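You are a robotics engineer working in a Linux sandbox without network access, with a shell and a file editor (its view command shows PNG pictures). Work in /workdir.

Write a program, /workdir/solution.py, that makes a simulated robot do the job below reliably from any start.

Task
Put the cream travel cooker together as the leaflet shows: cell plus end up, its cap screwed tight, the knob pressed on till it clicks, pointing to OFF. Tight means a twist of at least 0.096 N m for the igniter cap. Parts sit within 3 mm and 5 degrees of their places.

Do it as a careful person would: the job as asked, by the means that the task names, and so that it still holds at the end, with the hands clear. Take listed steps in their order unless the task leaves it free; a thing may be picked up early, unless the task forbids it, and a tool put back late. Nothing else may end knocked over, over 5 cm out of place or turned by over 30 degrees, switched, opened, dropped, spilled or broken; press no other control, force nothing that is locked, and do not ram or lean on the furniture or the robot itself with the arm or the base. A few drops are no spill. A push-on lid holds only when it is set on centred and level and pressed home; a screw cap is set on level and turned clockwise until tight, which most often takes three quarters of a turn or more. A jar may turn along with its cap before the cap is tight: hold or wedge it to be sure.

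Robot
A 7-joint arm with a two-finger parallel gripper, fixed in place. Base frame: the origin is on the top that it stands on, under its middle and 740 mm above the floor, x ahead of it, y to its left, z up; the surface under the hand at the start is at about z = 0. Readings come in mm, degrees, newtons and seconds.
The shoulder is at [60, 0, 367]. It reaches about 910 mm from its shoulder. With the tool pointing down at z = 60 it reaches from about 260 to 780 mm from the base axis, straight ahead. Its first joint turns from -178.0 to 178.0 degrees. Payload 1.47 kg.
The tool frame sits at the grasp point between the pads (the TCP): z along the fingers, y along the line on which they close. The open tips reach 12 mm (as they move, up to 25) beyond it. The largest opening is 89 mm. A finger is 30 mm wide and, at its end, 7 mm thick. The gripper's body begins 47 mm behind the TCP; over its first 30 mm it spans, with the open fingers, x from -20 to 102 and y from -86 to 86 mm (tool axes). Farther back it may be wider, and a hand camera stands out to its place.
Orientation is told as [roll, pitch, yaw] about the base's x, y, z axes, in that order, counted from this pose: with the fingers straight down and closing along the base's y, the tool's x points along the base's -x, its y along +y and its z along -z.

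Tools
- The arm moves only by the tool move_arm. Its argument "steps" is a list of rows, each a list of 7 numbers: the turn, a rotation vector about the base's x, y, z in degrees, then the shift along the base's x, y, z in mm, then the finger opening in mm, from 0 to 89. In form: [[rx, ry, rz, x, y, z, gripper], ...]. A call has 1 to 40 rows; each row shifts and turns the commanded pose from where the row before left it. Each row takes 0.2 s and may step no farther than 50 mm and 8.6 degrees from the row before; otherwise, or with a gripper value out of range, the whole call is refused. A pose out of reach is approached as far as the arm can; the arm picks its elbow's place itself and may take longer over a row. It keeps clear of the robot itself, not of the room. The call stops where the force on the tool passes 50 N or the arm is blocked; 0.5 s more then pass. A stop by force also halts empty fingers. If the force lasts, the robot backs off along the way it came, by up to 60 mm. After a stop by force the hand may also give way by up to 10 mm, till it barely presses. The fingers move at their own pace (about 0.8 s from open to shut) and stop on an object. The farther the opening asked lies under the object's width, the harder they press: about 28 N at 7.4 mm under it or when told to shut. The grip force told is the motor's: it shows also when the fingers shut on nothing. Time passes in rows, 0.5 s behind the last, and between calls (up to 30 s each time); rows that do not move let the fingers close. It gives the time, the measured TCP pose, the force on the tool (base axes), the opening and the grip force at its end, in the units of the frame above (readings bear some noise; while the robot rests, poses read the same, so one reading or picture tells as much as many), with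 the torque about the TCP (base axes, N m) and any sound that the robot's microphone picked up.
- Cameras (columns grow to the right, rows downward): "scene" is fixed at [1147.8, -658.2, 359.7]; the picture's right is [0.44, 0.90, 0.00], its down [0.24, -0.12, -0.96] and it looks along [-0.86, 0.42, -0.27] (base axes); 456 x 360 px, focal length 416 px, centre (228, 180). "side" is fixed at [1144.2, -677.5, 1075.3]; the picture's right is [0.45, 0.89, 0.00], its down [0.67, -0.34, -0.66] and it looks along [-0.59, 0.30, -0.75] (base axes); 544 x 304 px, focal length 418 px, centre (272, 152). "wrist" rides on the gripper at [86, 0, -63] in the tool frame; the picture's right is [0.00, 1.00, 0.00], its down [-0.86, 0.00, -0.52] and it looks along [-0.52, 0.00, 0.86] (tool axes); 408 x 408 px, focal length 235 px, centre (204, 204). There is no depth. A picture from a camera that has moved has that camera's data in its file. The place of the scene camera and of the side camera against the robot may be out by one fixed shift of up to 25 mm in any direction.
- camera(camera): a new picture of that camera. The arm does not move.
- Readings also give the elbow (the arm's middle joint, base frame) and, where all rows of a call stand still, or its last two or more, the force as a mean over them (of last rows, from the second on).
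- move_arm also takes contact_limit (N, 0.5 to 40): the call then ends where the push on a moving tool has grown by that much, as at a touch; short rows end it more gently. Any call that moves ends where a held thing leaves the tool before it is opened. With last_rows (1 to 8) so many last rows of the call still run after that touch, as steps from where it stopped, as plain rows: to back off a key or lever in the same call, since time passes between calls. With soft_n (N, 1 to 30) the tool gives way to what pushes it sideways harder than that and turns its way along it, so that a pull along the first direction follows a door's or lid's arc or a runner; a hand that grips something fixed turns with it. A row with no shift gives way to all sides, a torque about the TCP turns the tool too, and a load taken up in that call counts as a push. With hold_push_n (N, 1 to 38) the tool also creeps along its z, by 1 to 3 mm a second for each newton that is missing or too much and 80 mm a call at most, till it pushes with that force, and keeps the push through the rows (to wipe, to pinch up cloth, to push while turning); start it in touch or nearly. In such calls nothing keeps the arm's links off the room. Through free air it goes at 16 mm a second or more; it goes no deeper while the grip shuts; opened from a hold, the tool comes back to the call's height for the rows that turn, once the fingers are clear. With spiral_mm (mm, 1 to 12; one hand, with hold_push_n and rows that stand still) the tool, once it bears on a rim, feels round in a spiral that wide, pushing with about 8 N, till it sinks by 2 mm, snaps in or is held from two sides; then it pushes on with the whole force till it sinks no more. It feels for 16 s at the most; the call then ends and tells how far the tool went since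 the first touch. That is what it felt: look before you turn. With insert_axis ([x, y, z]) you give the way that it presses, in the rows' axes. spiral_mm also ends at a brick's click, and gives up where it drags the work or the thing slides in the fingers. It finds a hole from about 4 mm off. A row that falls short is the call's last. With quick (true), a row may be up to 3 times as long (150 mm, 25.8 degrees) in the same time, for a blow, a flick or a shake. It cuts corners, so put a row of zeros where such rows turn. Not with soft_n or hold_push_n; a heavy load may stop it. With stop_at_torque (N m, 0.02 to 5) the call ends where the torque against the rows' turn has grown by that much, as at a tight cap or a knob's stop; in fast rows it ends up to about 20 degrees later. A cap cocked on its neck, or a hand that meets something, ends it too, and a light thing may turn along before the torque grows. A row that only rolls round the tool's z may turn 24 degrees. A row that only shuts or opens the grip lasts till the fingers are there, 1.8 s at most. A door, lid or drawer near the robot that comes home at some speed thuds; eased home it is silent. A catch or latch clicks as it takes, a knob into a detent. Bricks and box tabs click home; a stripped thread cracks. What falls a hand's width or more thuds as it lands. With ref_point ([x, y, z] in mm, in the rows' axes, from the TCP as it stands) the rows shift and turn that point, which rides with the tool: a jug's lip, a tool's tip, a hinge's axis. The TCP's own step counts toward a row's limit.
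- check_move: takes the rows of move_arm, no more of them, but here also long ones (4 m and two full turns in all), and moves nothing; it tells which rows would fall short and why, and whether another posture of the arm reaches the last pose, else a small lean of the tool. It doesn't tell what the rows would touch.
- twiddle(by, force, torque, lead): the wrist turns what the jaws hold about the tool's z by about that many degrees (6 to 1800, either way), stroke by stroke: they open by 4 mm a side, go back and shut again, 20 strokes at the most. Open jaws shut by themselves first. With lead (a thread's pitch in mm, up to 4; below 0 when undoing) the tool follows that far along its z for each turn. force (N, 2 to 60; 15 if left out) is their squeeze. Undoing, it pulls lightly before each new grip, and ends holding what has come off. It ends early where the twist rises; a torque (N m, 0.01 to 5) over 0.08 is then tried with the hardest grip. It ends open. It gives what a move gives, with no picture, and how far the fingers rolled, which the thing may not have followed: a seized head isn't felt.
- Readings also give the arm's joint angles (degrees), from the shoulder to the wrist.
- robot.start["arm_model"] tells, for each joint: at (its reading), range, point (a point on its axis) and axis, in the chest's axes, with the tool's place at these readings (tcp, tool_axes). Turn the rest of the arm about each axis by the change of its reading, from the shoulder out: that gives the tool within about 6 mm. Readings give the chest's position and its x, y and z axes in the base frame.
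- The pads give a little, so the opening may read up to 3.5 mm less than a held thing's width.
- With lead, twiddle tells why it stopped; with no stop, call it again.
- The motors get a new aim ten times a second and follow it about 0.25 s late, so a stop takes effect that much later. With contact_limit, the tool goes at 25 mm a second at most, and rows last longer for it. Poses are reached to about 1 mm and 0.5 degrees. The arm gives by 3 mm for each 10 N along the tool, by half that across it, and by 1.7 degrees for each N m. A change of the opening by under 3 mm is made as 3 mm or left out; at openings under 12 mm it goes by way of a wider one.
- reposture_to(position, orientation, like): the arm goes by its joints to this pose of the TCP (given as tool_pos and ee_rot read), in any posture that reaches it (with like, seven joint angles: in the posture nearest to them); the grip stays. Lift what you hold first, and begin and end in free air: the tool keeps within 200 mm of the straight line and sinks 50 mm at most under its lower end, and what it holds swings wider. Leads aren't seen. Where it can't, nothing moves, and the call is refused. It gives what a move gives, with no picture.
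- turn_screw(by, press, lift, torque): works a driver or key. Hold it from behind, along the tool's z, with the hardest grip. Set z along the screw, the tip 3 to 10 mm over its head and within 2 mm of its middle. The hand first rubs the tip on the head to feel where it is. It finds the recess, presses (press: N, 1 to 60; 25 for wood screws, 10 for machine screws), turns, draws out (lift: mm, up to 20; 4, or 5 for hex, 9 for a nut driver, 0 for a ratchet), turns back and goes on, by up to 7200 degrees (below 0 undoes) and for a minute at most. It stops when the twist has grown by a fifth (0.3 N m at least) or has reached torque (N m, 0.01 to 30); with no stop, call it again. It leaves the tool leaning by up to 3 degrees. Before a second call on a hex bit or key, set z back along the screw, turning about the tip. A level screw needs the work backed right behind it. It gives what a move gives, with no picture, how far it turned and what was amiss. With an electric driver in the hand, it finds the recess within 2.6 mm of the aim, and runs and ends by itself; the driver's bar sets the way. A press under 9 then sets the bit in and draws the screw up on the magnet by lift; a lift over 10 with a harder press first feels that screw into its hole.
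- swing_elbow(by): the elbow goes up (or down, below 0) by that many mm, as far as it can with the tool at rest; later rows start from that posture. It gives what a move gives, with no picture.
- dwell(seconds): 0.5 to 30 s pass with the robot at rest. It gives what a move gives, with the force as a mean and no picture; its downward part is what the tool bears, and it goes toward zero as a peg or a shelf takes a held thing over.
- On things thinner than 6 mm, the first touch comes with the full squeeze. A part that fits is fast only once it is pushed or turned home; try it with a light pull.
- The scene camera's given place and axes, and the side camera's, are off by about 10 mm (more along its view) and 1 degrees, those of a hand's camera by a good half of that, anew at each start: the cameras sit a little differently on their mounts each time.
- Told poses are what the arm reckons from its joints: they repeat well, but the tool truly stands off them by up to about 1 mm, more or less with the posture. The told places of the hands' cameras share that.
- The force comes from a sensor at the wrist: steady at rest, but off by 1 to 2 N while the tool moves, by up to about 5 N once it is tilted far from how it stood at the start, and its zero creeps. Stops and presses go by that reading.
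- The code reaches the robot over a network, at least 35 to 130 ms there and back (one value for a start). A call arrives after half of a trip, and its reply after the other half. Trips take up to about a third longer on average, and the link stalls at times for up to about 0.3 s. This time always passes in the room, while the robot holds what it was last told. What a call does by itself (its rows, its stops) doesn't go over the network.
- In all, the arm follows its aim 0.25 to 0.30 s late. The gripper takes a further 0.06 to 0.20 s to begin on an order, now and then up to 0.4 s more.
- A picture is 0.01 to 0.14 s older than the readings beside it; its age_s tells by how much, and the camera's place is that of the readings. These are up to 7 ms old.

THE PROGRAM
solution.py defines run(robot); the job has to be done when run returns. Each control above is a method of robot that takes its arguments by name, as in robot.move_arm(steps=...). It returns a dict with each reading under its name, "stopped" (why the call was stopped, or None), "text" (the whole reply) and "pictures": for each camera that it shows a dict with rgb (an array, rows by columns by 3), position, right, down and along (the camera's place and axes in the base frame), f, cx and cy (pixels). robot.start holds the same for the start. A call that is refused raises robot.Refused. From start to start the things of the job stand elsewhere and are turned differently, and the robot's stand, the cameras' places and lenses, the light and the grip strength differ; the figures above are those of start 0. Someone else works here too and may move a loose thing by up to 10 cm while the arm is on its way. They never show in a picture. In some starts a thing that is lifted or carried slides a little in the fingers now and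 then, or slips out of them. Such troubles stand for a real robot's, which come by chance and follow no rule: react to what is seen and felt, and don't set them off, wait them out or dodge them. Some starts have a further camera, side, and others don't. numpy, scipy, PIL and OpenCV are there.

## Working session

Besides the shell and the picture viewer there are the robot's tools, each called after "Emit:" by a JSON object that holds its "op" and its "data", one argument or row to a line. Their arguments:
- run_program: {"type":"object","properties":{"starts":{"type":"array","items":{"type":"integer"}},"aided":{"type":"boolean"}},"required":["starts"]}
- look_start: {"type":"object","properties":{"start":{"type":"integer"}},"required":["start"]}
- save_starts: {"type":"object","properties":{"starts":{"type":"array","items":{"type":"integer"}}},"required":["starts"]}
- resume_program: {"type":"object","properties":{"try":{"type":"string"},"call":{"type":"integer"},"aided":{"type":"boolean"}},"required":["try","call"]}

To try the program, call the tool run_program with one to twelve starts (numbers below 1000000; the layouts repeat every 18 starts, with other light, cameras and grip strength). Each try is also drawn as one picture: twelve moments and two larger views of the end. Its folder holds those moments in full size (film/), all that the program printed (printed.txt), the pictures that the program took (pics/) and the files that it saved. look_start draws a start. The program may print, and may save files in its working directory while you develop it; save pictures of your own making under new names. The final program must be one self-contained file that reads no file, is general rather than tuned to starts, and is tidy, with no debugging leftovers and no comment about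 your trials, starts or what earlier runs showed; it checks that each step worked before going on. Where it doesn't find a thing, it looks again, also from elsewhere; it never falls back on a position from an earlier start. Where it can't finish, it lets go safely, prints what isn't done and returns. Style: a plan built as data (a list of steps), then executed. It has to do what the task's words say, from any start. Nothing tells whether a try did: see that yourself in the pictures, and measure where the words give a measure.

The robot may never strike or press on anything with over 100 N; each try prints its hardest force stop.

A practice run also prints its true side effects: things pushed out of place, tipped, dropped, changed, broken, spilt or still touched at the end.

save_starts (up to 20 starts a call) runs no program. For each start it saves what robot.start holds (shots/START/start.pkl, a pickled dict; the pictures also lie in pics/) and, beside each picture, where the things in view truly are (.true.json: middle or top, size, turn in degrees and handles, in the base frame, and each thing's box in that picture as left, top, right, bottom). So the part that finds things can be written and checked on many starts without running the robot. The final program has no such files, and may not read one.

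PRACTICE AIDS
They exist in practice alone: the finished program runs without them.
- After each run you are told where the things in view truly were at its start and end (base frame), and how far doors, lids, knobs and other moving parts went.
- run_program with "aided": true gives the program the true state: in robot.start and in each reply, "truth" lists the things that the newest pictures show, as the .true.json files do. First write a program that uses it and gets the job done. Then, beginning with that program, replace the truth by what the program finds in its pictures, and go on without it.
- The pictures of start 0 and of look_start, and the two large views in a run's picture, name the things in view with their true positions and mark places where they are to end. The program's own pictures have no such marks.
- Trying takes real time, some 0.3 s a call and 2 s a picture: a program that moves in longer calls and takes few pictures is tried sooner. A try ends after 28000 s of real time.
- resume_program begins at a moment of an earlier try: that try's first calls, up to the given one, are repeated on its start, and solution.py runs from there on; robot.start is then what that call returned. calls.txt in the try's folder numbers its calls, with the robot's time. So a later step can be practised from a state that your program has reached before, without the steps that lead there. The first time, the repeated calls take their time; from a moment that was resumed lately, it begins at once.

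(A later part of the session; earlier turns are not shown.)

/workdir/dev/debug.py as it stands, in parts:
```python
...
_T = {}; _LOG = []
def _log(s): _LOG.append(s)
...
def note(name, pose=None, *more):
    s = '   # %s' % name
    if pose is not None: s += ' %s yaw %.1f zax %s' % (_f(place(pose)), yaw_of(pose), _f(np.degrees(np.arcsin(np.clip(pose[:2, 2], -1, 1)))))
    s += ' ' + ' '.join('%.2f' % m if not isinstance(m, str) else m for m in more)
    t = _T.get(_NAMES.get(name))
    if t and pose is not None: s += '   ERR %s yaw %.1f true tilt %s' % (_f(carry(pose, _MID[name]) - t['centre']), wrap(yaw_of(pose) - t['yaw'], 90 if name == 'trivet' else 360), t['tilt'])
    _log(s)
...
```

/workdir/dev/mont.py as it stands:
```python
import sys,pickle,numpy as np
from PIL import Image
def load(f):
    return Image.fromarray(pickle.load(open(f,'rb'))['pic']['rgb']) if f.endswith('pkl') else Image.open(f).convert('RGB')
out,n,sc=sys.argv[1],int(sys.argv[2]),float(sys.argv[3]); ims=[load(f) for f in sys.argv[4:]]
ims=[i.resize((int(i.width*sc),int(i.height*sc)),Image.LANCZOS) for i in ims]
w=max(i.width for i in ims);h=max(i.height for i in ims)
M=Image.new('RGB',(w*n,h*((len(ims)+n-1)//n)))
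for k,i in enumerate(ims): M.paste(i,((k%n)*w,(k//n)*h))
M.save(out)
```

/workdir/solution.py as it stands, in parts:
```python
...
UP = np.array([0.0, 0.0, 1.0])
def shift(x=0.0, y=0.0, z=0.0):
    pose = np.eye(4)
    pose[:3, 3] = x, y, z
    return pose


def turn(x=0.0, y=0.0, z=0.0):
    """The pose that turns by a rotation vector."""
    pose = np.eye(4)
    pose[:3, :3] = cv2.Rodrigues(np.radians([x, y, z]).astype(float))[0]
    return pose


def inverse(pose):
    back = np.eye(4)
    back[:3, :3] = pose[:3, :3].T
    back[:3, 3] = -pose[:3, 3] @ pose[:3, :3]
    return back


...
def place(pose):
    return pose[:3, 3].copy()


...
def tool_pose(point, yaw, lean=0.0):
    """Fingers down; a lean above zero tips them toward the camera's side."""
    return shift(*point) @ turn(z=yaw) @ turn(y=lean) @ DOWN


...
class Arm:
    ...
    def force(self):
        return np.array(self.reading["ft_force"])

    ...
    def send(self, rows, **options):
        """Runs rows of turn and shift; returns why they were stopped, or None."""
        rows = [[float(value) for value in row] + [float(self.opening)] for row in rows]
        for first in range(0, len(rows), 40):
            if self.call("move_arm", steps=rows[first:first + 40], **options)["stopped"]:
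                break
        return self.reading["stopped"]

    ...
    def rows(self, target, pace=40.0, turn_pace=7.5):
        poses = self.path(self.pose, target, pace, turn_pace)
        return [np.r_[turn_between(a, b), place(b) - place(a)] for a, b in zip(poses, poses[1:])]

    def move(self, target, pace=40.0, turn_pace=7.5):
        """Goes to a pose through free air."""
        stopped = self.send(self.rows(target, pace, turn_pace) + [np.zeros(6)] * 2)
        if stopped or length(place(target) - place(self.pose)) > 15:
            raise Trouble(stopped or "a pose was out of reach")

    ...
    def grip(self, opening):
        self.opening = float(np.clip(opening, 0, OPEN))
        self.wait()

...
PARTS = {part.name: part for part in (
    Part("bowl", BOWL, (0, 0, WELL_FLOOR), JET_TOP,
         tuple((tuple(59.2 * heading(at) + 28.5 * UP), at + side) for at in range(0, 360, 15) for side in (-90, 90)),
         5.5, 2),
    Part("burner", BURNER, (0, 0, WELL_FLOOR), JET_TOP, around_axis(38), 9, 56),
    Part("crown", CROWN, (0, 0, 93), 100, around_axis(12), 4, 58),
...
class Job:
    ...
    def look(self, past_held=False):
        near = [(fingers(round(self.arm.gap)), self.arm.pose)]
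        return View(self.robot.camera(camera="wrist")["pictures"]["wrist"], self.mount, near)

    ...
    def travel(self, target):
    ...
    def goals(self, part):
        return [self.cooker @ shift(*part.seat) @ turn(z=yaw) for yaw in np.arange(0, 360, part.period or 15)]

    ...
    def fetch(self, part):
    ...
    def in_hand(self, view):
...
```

```bash
cd /workdir && cut -c1-330 runs/011_start10/log.txt | grep -v '^chest\|^joint\|^elbow\|^ee_rot\|^time\|^tool_pos\|^finger_gap\|^grasp_force'
```

```text
[6.000e+01 1.000e-01 3.669e+02]
   # grasp [419.0 -111.0 38.7] yaw -20.0 zax [0.0 0.0] 0.01 -2.80 -6.29
1 t271 move_ar 11x[36 144 194 0] g89  -> [418.5 -111.3 165.6] [0.2 0.0 160.0] F[0.2 -0.3 0.7] T[0.03 0.06 0.00] gap 88.3/0 q3,4,7 [54 148 3] 
2 t273 move_ar 6x[-0 0 0 -77] g89  -> [419.6 -111.2 88.6] [-0.1 0.0 159.9] F[0.4 0.3 0.5] T[-0.05 0.09 0.00] gap 88.3/0 q3,4,7 [40 146 29] 
ft_force: [0.4, 0.3, 0.5]
mean force: [0.35, 0.14, 0.38]
wrist_torque: [-0.05, 0.09, 0.0]
['stopped', 'text', 'time', 'tool_pos', 'ee_rot', 'ft_force', 'mean force', 'wrist_torque', 'finger_gap', 'grasp_force', 'joint angles', 'elbow', "joints allow a turn about the tool's z of", 'chest position', 'chest axes', 'truth', 'pictures']
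3 t274 move_ar 3x[0 -1 0 -10] g89  -> [418.9 -110.8 79.0] [-0.1 0.0 159.9] F[0.0 0.2 1.0] T[-0.04 0.02 -0.02] gap 88.3/0 q3,4,7 [37 146 31] 
4 pic
   # cap [419.0 -111.0 4.0] yaw 0.0 zax [0.0 0.0]    ERR [57.0 -4.0 0.0] yaw 142.0 true tilt 0
5 t276 move_ar 3x[0 0 -0 -10] g89  -> [419.1 -110.9 68.7] [-0.1 0.0 160.0] F[0.5 0.1 0.8] T[-0.02 0.09 0.00] gap 88.3/0 q3,4,7 [34 145 33] 
6 pic
   # cap [419.0 -111.0 4.0] yaw 0.0 zax [0.0 0.0]    ERR [57.0 -4.0 0.0] yaw 142.0 true tilt 0
7 t277 move_ar 3x[-0 -0 -0 -10] g89  -> [418.8 -110.9 58.4] [-0.1 0.0 160.0] F[0.1 0.3 1.0] T[-0.06 0.05 -0.01] gap 88.3/0 q3,4,7 [31 144 35] 
8 pic
   # cap [419.0 -111.0 4.0] yaw 0.0 zax [0.0 0.0]    ERR [57.0 -4.0 0.0] yaw 142.0 true tilt 0
9 t279 move_ar 3x[-0 0 -0 -10] g89  -> [418.4 -111.0 48.1] [-0.1 0.0 160.0] F[0.2 0.2 0.7] T[-0.04 0.05 -0.01] gap 88.3/0 q3,4,7 [28 144 38] 
10 pic
   # cap [419.0 -111.0 4.0] yaw 0.0 zax [0.0 0.0]    ERR [57.0 -4.0 0.0] yaw 142.0 true tilt 0
11 t280 move_ar 3x[-0 1 -0 -9] g89  -> [419.4 -111.4 38.5] [0.2 0.0 160.1] F[0.3 0.1 0.8] T[-0.02 0.07 0.01] gap 88.3/0 q3,4,7 [26 143 40] 
12 pic
   # cap [419.0 -111.0 4.0] yaw 0.0 zax [0.0 0.0]    ERR [57.0 -4.0 0.0] yaw 142.0 true tilt 0
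   # grasp [419.0 -111.0 38.7] yaw -20.0 zax [0.0 0.0] 0.01 -2.80 -6.29
13 t283 move_ar 6x[0 0 0 95] g89  -> [419.5 -110.7 134.0] [0.3 -0.1 160.2] F[0.1 0.0 0.7] T[-0.01 0.05 -0.01] gap 88.3/0 q3,4,7 [55 148 16] 
14 t285 move_ar 3x[-0 -1 -0 -0] g89  -> [418.6 -111.6 134.0] [-0.2 0.2 160.1] F[-0.1 -0.1 0.7] T[0.02 0.02 0.00] gap 88.3/0 q3,4,7 [55 148 15] 
15 pic
   # cap [362.9 -107.2 4.0] yaw 0.0 zax [0.0 0.0] 0.80   ERR [0.9 -0.2 -0.0] yaw 142.0 true tilt 0
   # grasp [362.9 -107.2 38.7] yaw -20.0 zax [0.0 0.0] 0.00 -0.50 -6.29
16 t288 move_ar 4x[-0 -56 4 0] g89  -> [363.2 -106.7 133.7] [0.3 -0.1 160.2] F[0.4 0.2 0.7] T[-0.03 0.08 -0.01] gap 88.3/0 q3,4,7 [61 159 -8] 
17 t289 move_ar 4x[-0 -0 -0 -45] g89  -> [363.4 -107.4 89.1] [0.0 0.0 159.7] F[0.4 0.3 0.6] T[-0.05 0.10 -0.01] gap 88.3/0 q3,4,7 [47 157 25] 
18 pic
   # cap [363.1 -107.2 4.0] yaw 0.0 zax [0.0 0.0] 0.80   ERR [1.1 -0.2 -0.0] yaw 142.0 true tilt 0
   # cap [363.0 -107.2 3.9] yaw 0.0 zax [0.0 0.0]    ERR [1.0 -0.2 -0.1] yaw 142.0 true tilt 0
19 t291 move_ar 4x[0 -0 0 -21] g48  -> [362.6 -107.6 68.3] [-0.1 0.0 160.2] F[0.2 0.3 0.9] T[-0.06 0.05 -0.01] gap 48.3/0 q3,4,7 [36 155 33] 
20 t293 move_ar 6x[-0 0 0 -30] g48 {'contact_limit': 6} -> [363.3 -107.0 38.8] [-0.1 0.1 159.7] F[0.3 0.1 0.6] T[-0.02 0.08 -0.01] gap 48.3/0 q3,4,7 [23 152 45] 
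21 t294 move_ar 3x[0 -0 -0 -0] g48  -> [363.1 -106.7 38.6] [-0.1 0.0 160.2] F[0.3 0.2 0.7] T[-0.03 0.07 0.01] gap 48.3/0 q3,4,7 [23 152 45] 
22 t296 move_ar 3x[-0 -0 -1 -0] g48  -> [363.0 -106.8 38.6] [-0.1 0.0 160.2] F[0.3 0.2 0.8] T[-0.03 0.07 0.00] gap 48.3/0 q3,4,7 [23 152 45] 
23 t297 move_ar 3x[-0 -0 -0 -0] g48  -> [363.0 -107.8 38.6] [0.4 -0.3 159.7] F[0.5 0.0 0.9] T[-0.01 0.09 0.00] gap 48.3/0 q3,4,7 [23 152 45] 
24 t298 move_ar 3x[0 -0 1 -0] g48  -> [363.4 -106.6 38.8] [0.0 0.1 160.2] F[0.3 -0.1 0.9] T[0.01 0.07 0.00] gap 48.3/0 q3,4,7 [23 152 45] 
25 t300 move_ar 3x[0 0 0 0] g0  -> [363.4 -106.6 38.7] [0.0 0.1 160.2] F[0.4 0.0 1.0] T[-0.02 0.07 -0.01] gap 31.6/28 q3,4,7 [23 152 45] 
26 pic
   # hold expected [-0.2 0.7 34.8] yaw -19.8 zax [0.1 0.0] 
   # hold seen [-0.1 -0.1 34.8] yaw -19.8 zax [0.1 0.0] 0.73
   # in hand [0.3 -0.2 34.7] yaw -19.8 zax [-0.9 0.1] 0.75
   # cap [363.8 -106.5 4.0] yaw 0.0 zax [-1.0 0.2]    ERR [1.6 -0.4 -0.0] yaw 142.0 true tilt 0
   # cooker [338.0 -428.8 0.0] yaw 93.9 zax [0.0 0.0] 0.00   ERR [0.8 0.4 0.0] yaw -0.1 true tilt 0
27 t302 move_ar 7x[0 0 0 35] g0  -> [362.7 -107.0 73.2] [0.0 0.0 160.2] F[0.3 0.0 0.6] T[0.00 0.06 -0.01] gap 31.6/28 q3,4,7 [37 156 31] 
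28 pic
   # in hand [0.4 -0.2 34.5] yaw -19.8 zax [-0.8 0.0] 0.77
   # cap [363.1 -106.9 38.7] yaw 0.0 zax [-0.8 0.3]    ERR [1.0 0.2 -0.3] yaw 142.0 true tilt 0
   # cooker [338.0 -428.8 0.0] yaw 93.9 zax [0.0 0.0] 0.00   ERR [0.8 0.4 0.0] yaw -0.1 true tilt 0
29 t304 move_ar 6x[0 0 0 82] g0  -> [363.3 -107.1 155.4] [0.0 0.3 160.1] F[0.2 0.1 0.4] T[-0.01 0.06 -0.01] gap 31.6/28 q3,4,7 [61 158 -18] 
30 t307 move_ar 10x[-41 -89 -197 -1] g0  -> [273.3 -303.8 154.2] [0.1 0.0 118.9] F[0.4 0.2 0.6] T[-0.03 0.08 0.00] gap 31.6/28 q3,4,7 [52 149 8] 
31 t308 move_ar 3x[0 1 -0 -25] g0  -> [275.1 -303.4 128.5] [-0.1 0.3 119.1] F[0.3 0.0 0.9] T[-0.01 0.07 -0.01] gap 31.6/28 q3,4,7 [52 149 19] 
32 pic
   # in hand [-0.1 -1.0 34.2] yaw -19.8 zax [-0.7 -0.3] 0.63
   # cap [276.1 -303.0 94.4] yaw -41.1 zax [-0.4 0.9]    ERR [1.0 0.2 0.3] yaw 141.9 true tilt 0
   # cooker [338.1 -428.5 -0.0] yaw 93.9 zax [-0.0 0.0] 0.63   ERR [0.8 0.7 -0.0] yaw -0.1 true tilt 0
33 t312 move_ar 19x[-0 -1 -1 -28] g0 {'contact_limit': 3} -> [274.5 -304.4 110.9] [-0.1 0.3 119.2] F[-0.3 -0.9 0.4] T[-0.01 0.09 -0.01] gap 31.6/28 q3,4,7 [46 149 24] !! stopped in row 14: the force on the tool changed by as much as was asked; the commanded pose now lies on the row's line, as far along as the tool got
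   # height [274.7 -304.4 76.1] yaw -41.0 zax [-0.2 0.1] 
34 pic
   # in hand [-0.8 -0.8 34.5] yaw -19.8 zax [1.1 -0.8] 0.57
   # cap [275.0 -303.4 76.4] yaw -41.0 zax [1.0 -0.4]    ERR [1.2 -0.5 0.4] yaw 141.0 true tilt 2
   # cooker [338.0 -428.5 -0.0] yaw 93.9 zax [-0.0 -0.0] 0.44   ERR [0.8 -0.3 -0.0] yaw -0.1 true tilt 0
35 t315 move_ar 10x[0 0 0 0] g0 {'hold_push_n': 4} -> [274.5 -304.1 109.2] [0.0 0.2 119.1] F[-3.2 -0.6 4.5] T[0.02 0.09 0.02] gap 31.3/28 q3,4,7 [45 148 25] 
ft_force: [-3.2, -0.6, 4.5]
mean force: [-2.68, -0.8, 3.58]
wrist_torque: [0.02, 0.09, 0.02]
   # height [274.6 -304.1 74.4] yaw -41.1 zax [-0.0 0.1] 
36 pic
   # in hand [-0.5 -0.9 34.8] yaw -19.8 zax [-0.5 -0.3] 0.64
   # cap [275.1 -303.3 74.4] yaw -41.1 zax [-0.1 0.7]    ERR [1.1 -0.2 0.4] yaw 139.9 true tilt 0
   # cooker [338.1 -428.1 -0.0] yaw 93.9 zax [-0.0 -0.0] 0.49   ERR [0.9 0.1 -0.0] yaw -0.1 true tilt 0
37 t318 move_ar 10x[0 0 0 0] g0 {'hold_push_n': 8} -> [274.5 -304.2 109.3] [-0.2 0.1 119.1] F[-4.3 0.9 8.9] T[0.11 0.06 -0.01] gap 31.3/28 q3,4,7 [45 148 25] 
ft_force: [-4.3, 0.9, 8.9]
mean force: [-4.1, 0.54, 8.19]
wrist_torque: [0.11, 0.06, -0.01]
   # height [274.7 -304.1 74.5] yaw -41.1 zax [-0.2 -0.1] 
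38 pic
   # in hand [-0.4 -0.9 35.0] yaw -19.8 zax [-0.6 -0.3] 0.63
   # cap [275.2 -303.4 74.3] yaw -41.1 zax [-0.2 0.6]    ERR [1.2 -0.3 0.3] yaw 139.9 true tilt 0
   # cooker [338.2 -428.2 -0.0] yaw 93.9 zax [-0.0 -0.0] 0.45   ERR [0.9 -0.0 -0.0] yaw -0.1 true tilt 0
39 t326 twiddle {'by': 90, 'force': 20, 'torque': 0.12, 'lead': 2} -> [274.3 -302.8 107.5] [-0.2 0.0 29.1] F[0.5 0.0 0.6] T[0.00 0.11 -0.01] gap 47.2/0 q3,4,7 [7 150 99] !! fingers rolled: 90.0 | strokes: 2
ft_force: [0.5, 0.0, 0.6]
mean force: [-0.63, -0.3, 1.26]
wrist_torque: [0.0, 0.11, -0.01]
fingers rolled: 90.0
strokes: 2
40 pic
   # cap [274.5 -303.0 72.7] yaw -131.1 zax [-0.2 0.1]    ERR [0.4 0.1 -1.3] yaw 139.9 true tilt 0
{'name': 'igniter cap', 'centre': [274.0, -303.0, 86.0], 'size': [32.0, 30.0, 24.0], 'yaw': 89.0, 'tilt': 0, 'foot_top_z': [74.0, 98.0]}
41 t341 twiddle {'by': 90, 'force': 20, 'torque': 0.12, 'lead': 2} -> [273.4 -303.2 106.8] [0.0 -0.2 -0.8] F[0.3 -0.1 0.9] T[0.02 0.06 0.00] gap 47.2/0 q3,4,7 [-2 150 125] !! fingers rolled: 90.0 | strokes: 2
ft_force: [0.3, -0.1, 0.9]
mean force: [0.3, -0.09, 0.83]
wrist_torque: [0.02, 0.06, 0.0]
fingers rolled: 90.0
strokes: 2
42 pic
   # cap [273.6 -303.3 72.0] yaw -161.0 zax [-0.3 0.0]    ERR [-0.5 -0.3 -1.0] yaw -160.0 true tilt 0
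{'name': 'igniter cap', 'centre': [274.0, -303.0, 85.0], 'size': [32.0, 30.0, 24.0], 'yaw': -1.0, 'tilt': 0, 'foot_top_z': [73.0, 97.0]}
43 t356 twiddle {'by': 90, 'force': 20, 'torque': 0.12, 'lead': 2} -> [274.0 -303.2 106.1] [-0.3 -0.2 -31.0] F[0.6 0.0 0.8] T[-0.01 0.10 0.01] gap 45.1/0 q3,4,7 [-22 150 148] !! fingers rolled: 90.0 | strokes: 2
ft_force: [0.6, 0.0, 0.8]
mean force: [0.65, 0.03, 0.89]
wrist_torque: [-0.01, 0.1, 0.01]
fingers rolled: 90.0
strokes: 2
44 pic
   # cap [274.0 -303.6 71.3] yaw 168.8 zax [-0.1 0.4]    ERR [0.0 -0.5 -1.7] yaw -100.2 true tilt 0
{'name': 'igniter cap', 'centre': [274.0, -303.0, 85.0], 'size': [32.0, 30.0, 24.0], 'yaw': -91.0, 'tilt': 0, 'foot_top_z': [73.0, 97.0]}
45 t370 twiddle {'by': 90, 'force': 20, 'torque': 0.12, 'lead': 2} -> [274.4 -303.3 105.1] [-0.2 -0.1 -60.4] F[0.3 -0.1 0.8] T[0.00 0.07 0.00] gap 47.2/0 q3,4,7 [-43 148 166] !! fingers rolled: 90.0 | strokes: 2
ft_force: [0.3, -0.1, 0.8]
mean force: [0.41, 0.06, 0.82]
wrist_torque: [0.0, 0.07, 0.0]
fingers rolled: 90.0
strokes: 2
46 pic
   # cap [274.3 -303.5 70.3] yaw 139.4 zax [0.1 0.3]    ERR [0.3 -0.5 -1.7] yaw -39.6 true tilt 0
{'name': 'igniter cap', 'centre': [274.0, -303.0, 84.0], 'size': [32.0, 30.0, 24.0], 'yaw': 179.0, 'tilt': 0, 'foot_top_z': [72.0, 96.0]}
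47 t391 twiddle {'by': 90, 'force': 20, 'torque': 0.12, 'lead': 2} -> [273.6 -302.7 104.2] [-0.2 0.1 -30.5] F[0.5 0.3 0.8] T[-0.05 0.10 -0.01] gap 47.2/0 q3,4,7 [-40 149 138] !! fingers rolled: 90.0 | strokes: 2
ft_force: [0.5, 0.3, 0.8]
mean force: [0.45, 0.26, 0.82]
wrist_torque: [-0.05, 0.1, -0.01]
fingers rolled: 90.0
strokes: 2
48 pic
   # cap [273.5 -302.9 69.4] yaw 169.3 zax [0.1 0.2]    ERR [-0.5 0.1 -2.6] yaw 80.3 true tilt 0
{'name': 'igniter cap', 'centre': [274.0, -303.0, 84.0], 'size': [32.0, 30.0, 24.0], 'yaw': 89.0, 'tilt': 0, 'foot_top_z': [72.0, 96.0]}
49 t405 twiddle {'by': 90, 'force': 20, 'torque': 0.12, 'lead': 2} -> [274.3 -302.9 103.6] [-0.2 0.1 -60.5] F[0.3 0.0 0.9] T[0.00 0.05 -0.01] gap 47.2/0 q3,4,7 [-53 147 158] !! fingers rolled: 90.0 | strokes: 2
ft_force: [0.3, 0.0, 0.9]
mean force: [0.29, 0.0, 0.97]
wrist_torque: [0.0, 0.05, -0.01]
fingers rolled: 90.0
strokes: 2
50 pic
   # cap [274.1 -303.0 68.8] yaw 139.3 zax [0.2 0.1]    ERR [0.1 -0.0 -2.2] yaw 139.3 true tilt 0
{'name': 'igniter cap', 'centre': [274.0, -303.0, 83.0], 'size': [32.0, 30.0, 24.0], 'yaw': 0.0, 'tilt': 0, 'foot_top_z': [71.0, 95.0]}
51 t426 twiddle {'by': 90, 'force': 20, 'torque': 0.12, 'lead': 2} -> [274.0 -303.2 102.8] [0.4 0.5 -30.6] F[0.4 -0.2 0.8] T[0.01 0.07 -0.01] gap 47.2/0 q3,4,7 [-49 147 131] !! fingers rolled: 90.0 | strokes: 2
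ft_force: [0.4, -0.2, 0.8]
mean force: [0.36, -0.05, 0.9]
wrist_torque: [0.01, 0.07, -0.01]
fingers rolled: 90.0
strokes: 2
52 pic
   # cap [273.9 -303.0 68.0] yaw 169.2 zax [0.1 -0.5]    ERR [-0.1 -0.1 -3.0] yaw -100.8 true tilt 0
{'name': 'igniter cap', 'centre': [274.0, -303.0, 83.0], 'size': [32.0, 30.0, 24.0], 'yaw': -90.0, 'tilt': 0, 'foot_top_z': [71.0, 95.0]}
53 t448 twiddle {'by': 90, 'force': 20, 'torque': 0.12, 'lead': 2} -> [274.0 -303.4 102.0] [0.6 0.4 -54.8] F[0.4 -0.2 1.1] T[0.02 0.08 -0.01] gap 47.2/0 q3,4,7 [-53 147 150] !! fingers rolled: 43.0 | strokes: 3 | stopped: the twist at the wrist rose to the torque asked for
ft_force: [0.4, -0.2, 1.1]
mean force: [0.28, -0.11, 1.08]
wrist_torque: [0.02, 0.08, -0.01]
fingers rolled: 43.0
strokes: 3
stopped: the twist at the wrist rose to the torque asked for
54 pic
   # cap [274.1 -303.1 67.2] yaw 145.0 zax [-0.3 -0.6]    ERR [0.1 -0.2 -2.8] yaw -40.0 true tilt 0
{'name': 'igniter cap', 'centre': [274.0, -303.0, 82.0], 'size': [32.0, 30.0, 24.0], 'yaw': -175.0, 'tilt': 0, 'foot_top_z': [70.0, 94.0]}
{'stopped': 'the twist at the wrist rose to the torque asked for', 'time': 447.5, 'tool_pos': [274.0, -303.4, 102.0], 'ee_rot': [0.6, 0.4, -54.8], 'ft_force': [0.4, -0.2, 1.1], 'mean force': [0.28, -0.11, 1.08], 'wrist_torque': [0.02, 0.08, -0.01], 'finger_gap': 47.2, 'grasp_force': 0.0, 'joint angles': [4.1, 20.4, -53.2, 146.7,
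real 274 s, cpu 7 s
```

```bash
cd /workdir && tail -3 runs/011_start10/calls.txt | cut -c1-200
cat > dev/x1.py <<'E'
def _run(robot):
    job = Job(robot); arm = job.arm
    job.cooker = shift(338.0,-428.2,0) @ turn(z=93.9)
    job.mount.offset = shift(-4.4,1.6,13.1) @ turn(-0.3,0.3,0.2)
    for n in ("bowl","burner","crown","trivet","cell","cap"): job.seated[PARTS[n]] = shift(*PARTS[n].seat)
    cap, knob = PARTS["cap"], PARTS["knob"]
    object.__setattr__(knob, "reach", 5)
    job.loose[knob] = shift(416.7,-40.7,4)
    arm.opening = 47
    p = place(arm.pose)
    arm.send([[0,0,8,0,0,0]]*22)
    arm.move(shift(z=60)@arm.pose)
    job.fetch(knob)
    goal = job.goals(knob)[0]
    end = goal @ inverse(job.hold)
    job.travel(shift(z=50) @ end)
    arm.move(shift(z=20) @ end); job.in_hand(job.look())
    arm.send(arm.rows(shift(z=-4) @ end, 1.5), contact_limit=3)
    note("height", arm.pose @ job.hold); job.in_hand(job.look())
    for k in range(26):
        arm.send([[0,0,0,0,0,-1]] + [np.zeros(6)]*2)
        note("height", arm.pose @ job.hold)
        if arm.force[2] > 36: break
    job.in_hand(job.look()); _log(str(_T['red gas knob']))
    for k in range(8):
        arm.send([[0,0,0,0,0,2]] + [np.zeros(6)]*2)
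        if arm.force[2] < -3: break
    job.in_hand(job.look()); _log(str(_T['red gas knob']))
    for k in range(4):
        arm.send([[0,0,3,0,0,0]] + [np.zeros(6)]*2)
    job.in_hand(job.look()); _log(str(_T['red gas knob']))
    for k in range(4):
        arm.send([[0,0,-3,0,0,0]] + [np.zeros(6)]*2)
    arm.grip(46); job.held=None
    arm.move(shift(z=60)@arm.pose)
    arm.move(tool_pose(p+70*UP,150)); arm.move(tool_pose(p+2*UP,150),10); arm.grip(0)
    for k in range(40):
        arm.send([[0,0,-2.5,0,0,0]] + [np.zeros(6)]*2)
        if k%4==0: job.look(); _log(str(_T['igniter cap']))
    arm.grip(47); arm.move(shift(z=60)@arm.pose)
E
cat dev/p[0-9]_*.py dev/debug.py dev/x1.py > solution.py
```

```text
219 426.3 s camera
220 447.5 s twiddle
221 447.6 s camera
```

Emit:
{"op": "resume_program", "data": {
  "try": "011_start10",
  "call": 220,
  "aided": true
}}

```text
start 10: the program ran to its end; ended at 597 s after 119 calls; force stops 0; side effects: none; picture: runs/012_start10/film.png
truly, at the start (base frame, mm): cream travel cooker middle [324.0, -397.0, 42.0], turned 94.0 degrees; steel spill bowl middle [273.0, -155.0, 21.0], turned 91.0 degrees; grey burner middle [225.0, -38.0, 27.0], turned 91.0 degrees; brass flame crown middle [334.0, -42.0, 14.0], turned 91.0 degrees; black trivet middle [301.0, -699.0, 35.0], turned 108.0 degrees; igniter cell middle [397.0, -190.0, 33.0], turned 91.0 degrees; igniter cap middle [418.0, -111.0, 16.0], turned -138.0 degrees; red gas knob middle [416.0, -41.0, 15.0], turned 96.0 degrees; cell holder middle [397.0, -190.0, 15.0], turned 91.0 degrees; cooker leaflet middle [3.0, -350.0, 133.0], turned 76.0 degrees; second draining tray middle [320.0, -114.0, 6.0], turned 91.0 degrees
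truly, at the end (base frame, mm): cream travel cooker middle [324.0, -396.0, 42.0], turned 94.0 degrees; steel spill bowl middle [336.0, -429.0, 71.0], turned 63.0 degrees; grey burner middle [338.0, -428.0, 77.0], turned 53.0 degrees; brass flame crown middle [338.0, -428.0, 103.0], turned 50.0 degrees; black trivet middle [337.0, -428.0, 101.0], turned 94.0 degrees; igniter cap middle [274.0, -303.0, 82.0], turned 178.0 degrees; red gas knob middle [387.0, -296.0, 83.0], turned 93.0 degrees; cell holder middle [397.0, -190.0, 15.0], turned 91.0 degrees; second draining tray middle [320.0, -114.0, 6.0], turned 91.0 degrees; cooker leaflet middle [3.0, -350.0, 133.0], turned 76.0 degrees; first draining tray middle [301.0, -698.0, 6.0], turned 96.0 degrees
```

```bash
cd /workdir && cut -c1-260 runs/012_start10/log.txt | sed 's/q3,4,7//; s/move_ar //' | awk '/contact_limit.: 3/{p=1} p' | grep -v '# cooker\|# in hand'
```

```text
23 t486 17x[0 -0 -1 -24] g0 {'contact_limit': 3} -> [387.5 -296.6 107.8] [0.3 -0.2 154.3] F[0.0 0.0 1.8] T[0.01 0.02 0.01] gap 32.4/28  [-15 135 -24] !! stopped in row 14: the force on the tool changed by as much as was asked; the commanded pose 
   # height [387.6 -296.2 73.7] yaw 94.1 zax [0.0 -0.0] 
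24 pic
   # knob [387.3 -296.2 72.3] yaw 94.1 zax [1.9 -0.8]    ERR [0.6 -0.4 -0.7] yaw -0.9 true tilt 1
25 t488 3x[0 0 0 -1] g0  -> [387.5 -296.6 107.7] [0.3 -0.1 154.3] F[-0.7 0.6 3.6] T[0.02 0.00 0.00] gap 32.4/28  [-15 135 -24] 
   # height [387.7 -296.2 73.6] yaw 94.1 zax [-0.1 0.0] 
26 t489 3x[0 0 0 -1] g0  -> [387.5 -296.6 107.6] [0.3 -0.1 154.3] F[-1.9 1.4 6.1] T[0.03 -0.04 0.00] gap 32.4/28  [-15 135 -24] 
   # height [387.7 -296.2 73.5] yaw 94.1 zax [-0.1 0.0] 
27 t490 3x[0 0 0 -1] g0  -> [387.6 -296.6 107.6] [0.3 -0.1 154.3] F[-2.7 2.2 8.8] T[0.04 0.00 -0.01] gap 32.4/28  [-15 135 -24] 
   # height [387.8 -296.2 73.5] yaw 94.1 zax [-0.1 0.0] 
28 t492 3x[0 0 0 -1] g0  -> [387.6 -296.6 107.5] [0.3 -0.1 154.3] F[-3.5 3.1 11.2] T[0.04 0.03 0.00] gap 32.4/28  [-15 135 -24] 
   # height [387.8 -296.2 73.4] yaw 94.1 zax [-0.1 0.0] 
29 t493 3x[0 0 0 -1] g0  -> [387.5 -296.6 107.4] [0.2 -0.1 154.3] F[-4.5 3.6 13.3] T[0.10 0.02 0.00] gap 32.4/28  [-15 135 -24] 
   # height [387.7 -296.2 73.3] yaw 94.1 zax [-0.1 -0.0] 
30 t494 3x[0 0 0 -1] g0  -> [387.6 -296.6 107.3] [0.2 -0.1 154.3] F[-5.1 4.2 15.9] T[0.13 0.07 0.00] gap 32.4/28  [-15 134 -24] 
   # height [387.8 -296.2 73.2] yaw 94.1 zax [-0.1 -0.0] 
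31 t496 3x[0 0 0 -1] g0  -> [387.6 -296.6 107.3] [0.2 -0.2 154.3] F[-5.1 4.4 16.0] T[0.10 0.08 0.00] gap 32.4/28  [-15 134 -24] 
   # height [387.8 -296.1 73.2] yaw 94.1 zax [-0.0 -0.1] 
32 t497 3x[0 0 0 -1] g0  -> [387.6 -296.7 107.3] [0.2 -0.2 154.3] F[-6.1 5.2 18.5] T[0.12 0.09 0.00] gap 32.4/28  [-15 134 -24] 
   # height [387.8 -296.2 73.2] yaw 94.1 zax [-0.0 -0.1] 
33 t498 3x[0 0 0 -1] g0  -> [387.6 -296.7 107.3] [0.2 -0.2 154.3] F[-6.9 5.9 20.7] T[0.14 0.11 -0.01] gap 32.4/28  [-15 134 -24] 
   # height [387.8 -296.2 73.2] yaw 94.1 zax [-0.0 -0.1] 
34 t500 3x[0 0 0 -1] g0  -> [387.9 -296.8 106.8] [0.2 -0.2 154.3] F[-6.9 5.9 21.8] T[0.19 0.13 0.00] gap 32.4/28  [-15 134 -24] 
   # height [388.1 -296.3 72.7] yaw 94.1 zax [-0.0 -0.1] 
35 t501 3x[0 0 0 -1] g0  -> [388.2 -296.9 105.4] [0.2 -0.2 154.3] F[-6.7 5.7 21.8] T[0.19 0.13 0.00] gap 32.4/28  [-15 134 -24] 
   # height [388.4 -296.4 71.3] yaw 94.1 zax [-0.0 -0.1] 
36 t502 3x[0 0 0 -1] g0  -> [388.2 -296.9 105.4] [0.2 -0.1 154.3] F[-6.3 6.3 23.8] T[0.22 0.10 0.00] gap 32.4/28  [-14 134 -24] 
   # height [388.4 -296.5 71.3] yaw 94.1 zax [-0.1 -0.0] 
37 t504 3x[0 0 0 -1] g0  -> [388.2 -296.9 105.4] [0.2 -0.1 154.3] F[-6.3 6.3 24.0] T[0.21 0.10 0.00] gap 32.4/28  [-14 134 -24] 
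   # height [388.4 -296.5 71.3] yaw 94.1 zax [-0.1 -0.0] 
38 t505 3x[0 0 0 -1] g0  -> [388.2 -296.9 105.3] [0.2 -0.1 154.3] F[-7.2 7.2 26.4] T[0.21 0.10 0.01] gap 32.4/28  [-14 134 -24] 
   # height [388.4 -296.5 71.2] yaw 94.1 zax [-0.1 -0.0] 
39 t506 3x[0 0 0 -1] g0  -> [388.2 -297.0 105.2] [0.2 -0.1 154.3] F[-7.9 7.5 28.9] T[0.29 0.14 0.00] gap 32.4/28  [-14 134 -24] 
   # height [388.4 -296.6 71.1] yaw 94.1 zax [-0.1 -0.0] 
40 t508 3x[0 0 0 -1] g0  -> [388.2 -297.0 105.2] [0.2 -0.1 154.3] F[-8.6 8.6 31.1] T[0.27 0.18 0.00] gap 32.4/28  [-14 134 -24] 
   # height [388.4 -296.6 71.1] yaw 94.1 zax [-0.1 -0.0] 
41 t509 3x[0 0 0 -1] g0  -> [388.3 -297.0 105.1] [0.2 -0.1 154.3] F[-9.5 9.3 33.6] T[0.28 0.20 0.00] gap 32.4/28  [-14 134 -24] 
   # height [388.5 -296.6 71.0] yaw 94.1 zax [-0.1 -0.0] 
42 t510 3x[0 0 0 -1] g0  -> [388.1 -296.7 104.3] [0.0 -0.1 154.3] F[-9.7 9.9 34.1] T[0.35 0.21 0.01] gap 32.4/28  [-14 134 -24] !! heard: snap
   # height [388.4 -296.2 70.2] yaw 94.1 zax [-0.2 -0.2] 
43 t511 3x[0 0 0 -1] g0  -> [388.1 -296.8 104.3] [0.0 -0.2 154.3] F[-11.2 11.7 36.9] T[0.35 0.24 0.04] gap 32.4/28  [-14 134 -24] 
   # height [388.3 -296.2 70.2] yaw 94.1 zax [-0.1 -0.3] 
44 pic
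   # knob [388.9 -296.6 69.7] yaw 94.1 zax [0.9 -0.4]    ERR [2.1 -0.7 -2.3] yaw 1.1 true tilt 0
{'name': 'red gas knob', 'centre': [387.0, -296.0, 83.0], 'size': [38.0, 38.0, 22.0], 'yaw': 93.0, 'tilt': 0, 'foot_top_z': [71.0, 94.0]}
45 t513 3x[0 0 0 2] g0  -> [388.1 -296.8 104.3] [0.0 -0.2 154.3] F[-8.3 8.4 31.1] T[0.35 0.22 0.03] gap 32.4/28  [-14 134 -24] 
46 t514 3x[0 0 0 2] g0  -> [388.1 -296.7 104.3] [0.0 -0.1 154.3] F[-6.5 7.0 26.3] T[0.31 0.20 0.02] gap 32.4/28  [-14 134 -24] 
47 t515 3x[0 0 0 2] g0  -> [388.1 -296.7 104.3] [0.1 -0.1 154.3] F[-5.0 5.3 21.4] T[0.29 0.13 0.02] gap 32.4/28  [-14 134 -24] 
48 t517 3x[0 0 0 2] g0  -> [388.1 -296.7 104.3] [0.1 -0.1 154.3] F[-3.3 3.9 16.6] T[0.23 0.08 0.02] gap 32.4/28  [-14 134 -24] 
49 t518 3x[0 0 0 2] g0  -> [388.1 -296.7 104.3] [0.1 -0.1 154.3] F[-1.6 2.3 11.8] T[0.20 0.06 -0.01] gap 32.4/28  [-14 134 -24] 
50 t519 3x[0 0 0 2] g0  -> [388.1 -296.7 104.3] [0.1 -0.1 154.3] F[-1.1 2.4 8.0] T[0.16 0.01 -0.05] gap 32.4/28  [-14 134 -24] 
51 t520 3x[0 0 0 2] g0  -> [388.1 -296.7 104.3] [0.1 -0.1 154.3] F[1.2 1.4 3.6] T[0.10 -0.04 -0.04] gap 32.4/28  [-14 134 -24] 
52 t522 3x[0 0 0 2] g0  -> [388.0 -296.7 104.3] [0.1 0.0 154.3] F[3.2 0.1 -1.4] T[0.08 -0.11 -0.04] gap 32.4/28  [-14 134 -24] 
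53 pic
   # knob [389.9 -296.9 71.1] yaw 94.1 zax [1.0 -0.0]    ERR [3.1 -0.9 -0.9] yaw 0.1 true tilt 0
{'name': 'red gas knob', 'centre': [387.0, -296.0, 83.0], 'size': [38.0, 38.0, 22.0], 'yaw': 94.0, 'tilt': 0, 'foot_top_z': [72.0, 94.0]}
54 t523 3x[3 0 0 0] g0  -> [388.1 -296.6 104.4] [0.4 -0.1 156.8] F[3.5 0.1 -1.2] T[0.14 -0.12 -0.04] gap 32.4/28  [-14 134 -26] 
55 t525 3x[3 0 0 0] g0  -> [388.2 -296.5 104.5] [0.4 -0.1 159.9] F[3.6 0.6 -1.3] T[0.10 -0.14 -0.04] gap 32.4/28  [-14 135 -29] 
56 t526 3x[3 0 0 0] g0  -> [388.1 -296.5 104.5] [0.3 0.0 163.1] F[3.1 0.2 -1.0] T[0.04 -0.07 -0.05] gap 32.4/28  [-13 135 -32] 
57 t527 3x[3 0 0 0] g0  -> [388.2 -296.5 104.5] [0.2 -0.1 166.0] F[3.0 0.1 -1.2] T[0.09 -0.13 -0.05] gap 32.4/28  [-12 134 -34] 
58 pic
   # knob [391.1 -296.5 73.2] yaw 105.9 zax [2.6 0.1]    ERR [4.6 -0.5 1.2] yaw 0.9 true tilt 0
{'name': 'red gas knob', 'centre': [387.0, -296.0, 83.0], 'size': [38.0, 38.0, 22.0], 'yaw': 105.0, 'tilt': 0, 'foot_top_z': [72.0, 94.0]}
59 t529 3x[-3 0 0 0] g0  -> [388.2 -296.5 104.5] [0.2 -0.1 163.4] F[2.6 0.5 1.1] T[0.13 -0.04 0.04] gap 32.4/27  [-13 134 -32] 
60 t530 3x[-3 0 0 0] g0  -> [388.1 -296.6 104.5] [0.2 -0.1 160.4] F[2.7 1.3 1.3] T[0.07 -0.05 0.07] gap 32.4/28  [-13 134 -30] 
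61 t531 3x[-3 0 0 0] g0  -> [388.1 -296.7 104.6] [0.1 -0.1 157.2] F[2.8 1.1 1.3] T[0.14 -0.06 0.03] gap 32.4/28  [-14 134 -27] 
62 t533 3x[-3 0 0 0] g0  -> [388.2 -296.7 104.6] [0.3 -0.3 154.4] F[2.6 0.9 0.8] T[0.19 -0.15 0.05] gap 32.4/28  [-15 134 -24] 
63 t534 3x[0 0 0 0] g46  -> [387.4 -297.3 104.3] [0.3 -0.3 154.4] F[0.0 -0.1 0.9] T[0.01 0.01 0.00] gap 45.9/0  [-15 134 -24] 
64 t536 4x[0 0 0 60] g46  -> [387.0 -297.0 165.0] [0.3 -0.3 154.4] F[-0.4 -0.7 1.1] T[0.08 -0.05 -0.01] gap 45.9/0  [-18 134 -20] 
65 t537 5x[-4 -113 -7 7] g46  -> [274.0 -302.8 171.7] [-0.1 0.1 149.8] F[0.1 -0.3 1.1] T[0.04 0.03 -0.01] gap 45.9/0  [-25 149 -24] 
66 t540 9x[0 0 -1 -68] g46  -> [274.4 -304.3 104.0] [0.3 -0.2 149.8] F[0.0 -0.2 1.1] T[0.03 0.01 -0.01] gap 45.9/0  [-21 149 -32] 
67 t542 3x[0 0 0 0] g0  -> [274.8 -303.5 104.0] [0.2 -0.2 149.8] F[1.4 1.8 1.2] T[0.11 -0.06 -0.05] gap 30.0/28  [-21 149 -32] 
68 t543 3x[-2 0 0 0] g0  -> [274.8 -303.5 104.0] [0.2 -0.1 147.9] F[1.5 1.6 1.0] T[0.00 -0.05 0.15] gap 30.0/28  [-22 149 -31] 
69 pic
{'name': 'igniter cap', 'centre': [274.0, -303.0, 82.0], 'size': [32.0, 30.0, 24.0], 'yaw': -177.0, 'tilt': 0, 'foot_top_z': [70.0, 94.0]}
70 t544 3x[-2 0 0 0] g0  -> [274.8 -303.5 103.9] [0.3 -0.1 145.2] F[2.1 1.6 0.8] T[-0.01 -0.02 0.04] gap 30.0/28  [-22 149 -28] 
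71 t545 3x[-2 0 0 0] g0  -> [274.8 -303.6 103.9] [0.3 -0.2 142.9] F[0.1 -0.1 1.2] T[0.07 -0.01 0.10] gap 30.0/28  [-22 149 -26] 
72 t547 3x[-2 0 0 0] g0  -> [274.9 -303.7 104.0] [0.2 -0.2 141.3] F[2.2 0.3 0.8] T[0.11 -0.05 0.57] gap 30.0/28  [-23 149 -24] 
73 t548 3x[-2 0 0 0] g0  -> [274.4 -303.3 103.9] [0.2 -0.3 138.4] F[-0.7 0.3 1.1] T[0.07 -0.01 0.57] gap 30.5/28  [-23 149 -22] 
74 pic
{'name': 'igniter cap', 'centre': [274.0, -303.0, 82.0], 'size': [32.0, 30.0, 24.0], 'yaw': 178.0, 'tilt': 0, 'foot_top_z': [70.0, 94.0]}
75 t549 3x[-2 0 0 0] g0  -> [274.8 -303.7 103.9] [0.1 -0.3 136.2] F[-1.4 1.2 1.0] T[0.09 -0.05 0.45] gap 30.8/28  [-23 149 -20] 
76 t551 3x[-2 0 0 0] g0  -> [275.1 -304.3 103.8] [0.0 -0.2 133.4] F[2.0 0.9 0.8] T[0.07 -0.03 0.48] gap 31.3/28  [-24 149 -18] 
77 t552 3x[-2 0 0 0] g0  -> [274.9 -304.1 103.8] [0.0 -0.2 130.8] F[-0.5 -0.2 1.0] T[0.07 -0.04 0.44] gap 31.3/28  [-24 149 -15] 
78 t553 3x[-2 0 0 0] g0  -> [275.0 -304.2 103.7] [0.2 -0.3 128.1] F[-0.6 -0.2 0.7] T[0.05 -0.02 0.41] gap 31.6/28  [-25 149 -12] 
79 pic
{'name': 'igniter cap', 'centre': [274.0, -303.0, 82.0], 'size': [32.0, 30.0, 24.0], 'yaw': 178.0, 'tilt': 0, 'foot_top_z': [70.0, 94.0]}
80 t554 3x[-2 0 0 0] g0  -> [275.0 -304.3 103.7] [0.2 -0.3 125.8] F[-0.3 -1.1 1.2] T[0.05 0.01 0.37] gap 31.6/28  [-25 149 -10] 
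81 t556 3x[-2 0 0 0] g0  -> [275.0 -304.3 103.7] [0.2 -0.3 123.2] F[-0.3 -1.1 0.8] T[0.03 0.03 0.35] gap 31.6/28  [-25 149 -8] 
82 t557 3x[-2 0 0 0] g0  -> [274.9 -304.4 103.7] [0.2 -0.3 120.5] F[-0.4 -1.0 1.1] T[0.09 0.01 0.30] gap 31.6/28  [-26 149 -6] 
83 t558 3x[-2 0 0 0] g0  -> [274.9 -304.4 103.7] [0.2 -0.3 117.9] F[-0.5 -0.5 1.2] T[0.07 -0.01 0.26] gap 31.3/28  [-26 149 -3] 
84 pic
{'name': 'igniter cap', 'centre': [274.0, -303.0, 82.0], 'size': [32.0, 30.0, 24.0], 'yaw': 178.0, 'tilt': 0, 'foot_top_z': [70.0, 94.0]}
85 t560 3x[-2 0 0 0] g0  -> [274.9 -304.4 103.7] [0.3 -0.3 115.5] F[-0.7 -0.6 1.6] T[0.06 -0.07 0.23] gap 31.3/28  [-27 149 -1] 
86 t561 3x[-2 0 0 0] g0  -> [274.8 -304.4 103.7] [0.2 -0.3 113.0] F[-0.5 -1.4 0.9] T[0.13 -0.03 0.19] gap 30.8/28  [-27 149 1] 
87 t562 3x[-2 0 0 0] g0  -> [274.8 -304.6 103.8] [0.1 -0.3 110.4] F[-0.5 -1.2 1.1] T[0.08 -0.02 0.10] gap 30.8/28  [-27 148 3] 
88 t564 3x[-2 0 0 0] g0  -> [274.7 -304.6 103.8] [0.1 -0.3 107.9] F[-0.5 -0.7 1.7] T[0.12 -0.03 0.12] gap 30.5/28  [-28 149 6] 
89 pic
{'name': 'igniter cap', 'centre': [274.0, -303.0, 82.0], 'size': [32.0, 30.0, 24.0], 'yaw': 178.0, 'tilt': 0, 'foot_top_z': [70.0, 94.0]}
90 t565 3x[-2 0 0 0] g0  -> [274.7 -304.6 103.8] [0.1 -0.3 105.9] F[-0.7 -1.4 1.0] T[0.08 -0.03 0.55] gap 30.0/28  [-28 149 8] 
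91 t566 3x[-2 0 0 0] g0  -> [274.6 -304.6 103.8] [0.1 -0.2 103.8] F[-0.8 -1.5 1.0] T[0.06 -0.03 0.66] gap 30.5/28  [-28 149 10] 
92 t568 3x[-2 0 0 0] g0  -> [274.7 -304.8 104.0] [0.0 -0.2 100.9] F[-1.2 -2.6 0.8] T[0.06 -0.12 0.57] gap 30.8/28  [-29 149 12] 
93 t569 3x[-2 0 0 0] g0  -> [274.5 -304.3 103.9] [0.2 0.0 98.5] F[0.0 -1.0 0.9] T[0.08 0.03 0.49] gap 30.8/28  [-30 149 15] 
94 pic
{'name': 'igniter cap', 'centre': [274.0, -303.0, 82.0], 'size': [32.0, 30.0, 24.0], 'yaw': 178.0, 'tilt': 0, 'foot_top_z': [70.0, 94.0]}
95 t570 3x[-2 0 0 0] g0  -> [274.4 -304.1 103.9] [0.2 0.0 95.7] F[-0.8 -0.3 0.5] T[0.04 -0.12 0.46] gap 31.3/28  [-30 149 17] 
96 t572 3x[-2 0 0 0] g0  -> [274.3 -304.1 103.9] [0.1 0.0 93.4] F[-0.8 -0.7 0.7] T[0.05 -0.03 0.44] gap 31.3/28  [-30 149 19] 
97 t573 3x[-2 0 0 0] g0  -> [274.3 -304.0 103.9] [0.1 0.0 90.7] F[-0.4 -1.0 1.0] T[0.13 0.04 0.39] gap 31.6/28  [-31 149 22] 
98 t574 3x[-2 0 0 0] g0  -> [274.2 -304.0 103.9] [0.0 0.0 88.3] F[-0.5 -0.8 1.2] T[0.09 -0.01 0.35] gap 31.6/28  [-31 149 24] 
99 pic
{'name': 'igniter cap', 'centre': [274.0, -303.0, 82.0], 'size': [32.0, 30.0, 24.0], 'yaw': 178.0, 'tilt': 0, 'foot_top_z': [70.0, 94.0]}
100 t576 3x[-2 0 0 0] g0  -> [274.3 -303.9 103.9] [0.1 0.0 85.7] F[-0.4 -0.9 1.0] T[0.11 -0.05 0.33] gap 31.6/28  [-32 149 26] 
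101 t577 3x[-2 0 0 0] g0  -> [274.2 -303.8 103.9] [0.0 0.0 82.9] F[-0.3 -0.9 1.1] T[0.14 -0.02 0.29] gap 31.3/28  [-32 149 29] 
102 t578 3x[-2 0 0 0] g0  -> [274.1 -303.6 103.9] [-0.1 0.0 80.8] F[-0.2 -0.6 1.0] T[0.09 0.01 0.25] gap 31.3/28  [-32 149 30] 
103 t579 3x[-2 0 0 0] g0  -> [274.1 -303.9 103.9] [0.3 -0.3 77.8] F[-0.6 -0.6 1.1] T[0.11 0.01 0.17] gap 31.3/28  [-33 148 33] 
104 pic
{'name': 'igniter cap', 'centre': [274.0, -303.0, 82.0], 'size': [32.0, 30.0, 24.0], 'yaw': 178.0, 'tilt': 0, 'foot_top_z': [70.0, 94.0]}
105 t581 3x[-2 0 0 0] g0  -> [274.1 -303.9 103.9] [0.4 -0.3 75.5] F[-0.3 -0.7 1.2] T[0.06 0.03 0.14] gap 30.8/28  [-33 148 36] 
106 t582 3x[-2 0 0 0] g0  -> [274.0 -304.3 104.0] [0.2 -0.1 72.7] F[-0.8 -1.5 1.1] T[0.00 -0.03 0.10] gap 30.5/28  [-34 148 38] 
107 t583 3x[-2 0 0 0] g0  -> [274.1 -303.9 104.0] [0.2 -0.1 70.7] F[-0.1 -0.4 1.1] T[0.10 -0.01 0.44] gap 30.0/28  [-34 148 40] 
108 t585 3x[-2 0 0 0] g0  -> [274.1 -303.8 104.0] [0.2 -0.1 68.7] F[-0.5 -0.8 1.2] T[0.06 -0.03 0.62] gap 30.0/28  [-34 148 42] 
109 pic
{'name': 'igniter cap', 'centre': [274.0, -303.0, 82.0], 'size': [32.0, 30.0, 24.0], 'yaw': 178.0, 'tilt': 0, 'foot_top_z': [70.0, 94.0]}
110 t586 3x[-2 0 0 0] g0  -> [273.9 -304.4 104.0] [0.3 -0.2 66.1] F[-2.8 -0.1 0.8] T[0.08 -0.02 0.59] gap 30.5/28  [-35 148 44] 
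111 t587 3x[-2 0 0 0] g0  -> [274.1 -303.9 104.0] [0.3 -0.2 63.4] F[-0.7 -0.1 1.0] T[0.08 -0.05 0.51] gap 30.8/28  [-35 148 46] 
112 t588 3x[-2 0 0 0] g0  -> [273.9 -304.1 103.9] [0.2 -0.1 60.8] F[-1.2 -1.7 1.0] T[0.09 0.03 0.47] gap 31.3/28  [-36 148 49] 
113 t590 3x[-2 0 0 0] g0  -> [274.2 -303.7 103.7] [0.3 -0.1 58.3] F[-2.4 1.0 2.0] T[0.04 -0.06 0.43] gap 31.3/28  [-36 148 51] 
114 pic
{'name': 'igniter cap', 'centre': [274.0, -303.0, 82.0], 'size': [32.0, 30.0, 24.0], 'yaw': 178.0, 'tilt': 0, 'foot_top_z': [70.0, 94.0]}
115 t591 3x[-2 0 0 0] g0  -> [273.9 -304.1 103.7] [0.4 -0.1 55.8] F[-3.1 0.7 2.1] T[0.08 -0.02 0.40] gap 31.6/28  [-37 148 53] 
116 t592 3x[-2 0 0 0] g0  -> [274.2 -303.6 103.7] [0.4 -0.1 53.2] F[-2.7 1.8 2.4] T[0.05 -0.06 0.34] gap 31.6/28  [-37 148 56] 
117 t594 3x[-2 0 0 0] g0  -> [273.8 -304.1 103.6] [0.4 -0.1 50.6] F[-3.0 0.9 2.3] T[0.08 -0.01 0.33] gap 31.6/28  [-38 148 58] 
118 t595 3x[0 0 0 0] g47  -> [275.0 -303.8 103.9] [0.4 -0.1 50.1] F[-0.3 -0.4 0.7] T[0.07 -0.05 0.00] gap 46.4/0  [-38 148 58] 
119 t597 4x[0 0 0 60] g47  -> [275.1 -304.0 163.8] [0.2 -0.1 50.1] F[0.1 -0.4 0.8] T[0.06 0.02 0.00] gap 46.4/0  [-49 148 76] 
real 348 s, cpu 3 s
```

```bash
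cd /workdir
ls runs/008_start0 runs/009_* | head -40; python3 dev/mont.py /tmp/m.png 6 0.8 $(for i in $(seq 0 17); do ls runs/00[89]_start$i/over.pkl | tail -1; done)
```

```text
runs/008_start0:
cal0.pkl
cal1.pkl
cal2.pkl
cal3.pkl
cal4.pkl
cal5.pkl
calls.txt
film
film.png
first.pkl
mount.p
over.pkl
pics
printed.txt
solution.py
tray.pkl
trivet.pkl

runs/009_start12:
cal0.pkl
cal1.pkl
cal2.pkl
cal3.pkl
cal4.pkl
cal5.pkl
calls.txt
film
film.png
first.pkl
mount.p
over.pkl
pics
printed.txt
solution.py
tray.pkl
trivet.pkl

runs/009_start14:
cal0.pklls: cannot access 'runs/00[89]_start4/over.pkl': No such file or directory
ls: cannot access 'runs/00[89]_start7/over.pkl': No such file or directory
ls: cannot access 'runs/00[89]_start10/over.pkl': No such file or directory
ls: cannot access 'runs/00[89]_start11/over.pkl': No such file or directory
ls: cannot access 'runs/00[89]_start13/over.pkl': No such file or directory
ls: cannot access 'runs/00[89]_start15/over.pkl': No such file or directory
ls: cannot access 'runs/00[89]_start17/over.pkl': No such file or directory
```

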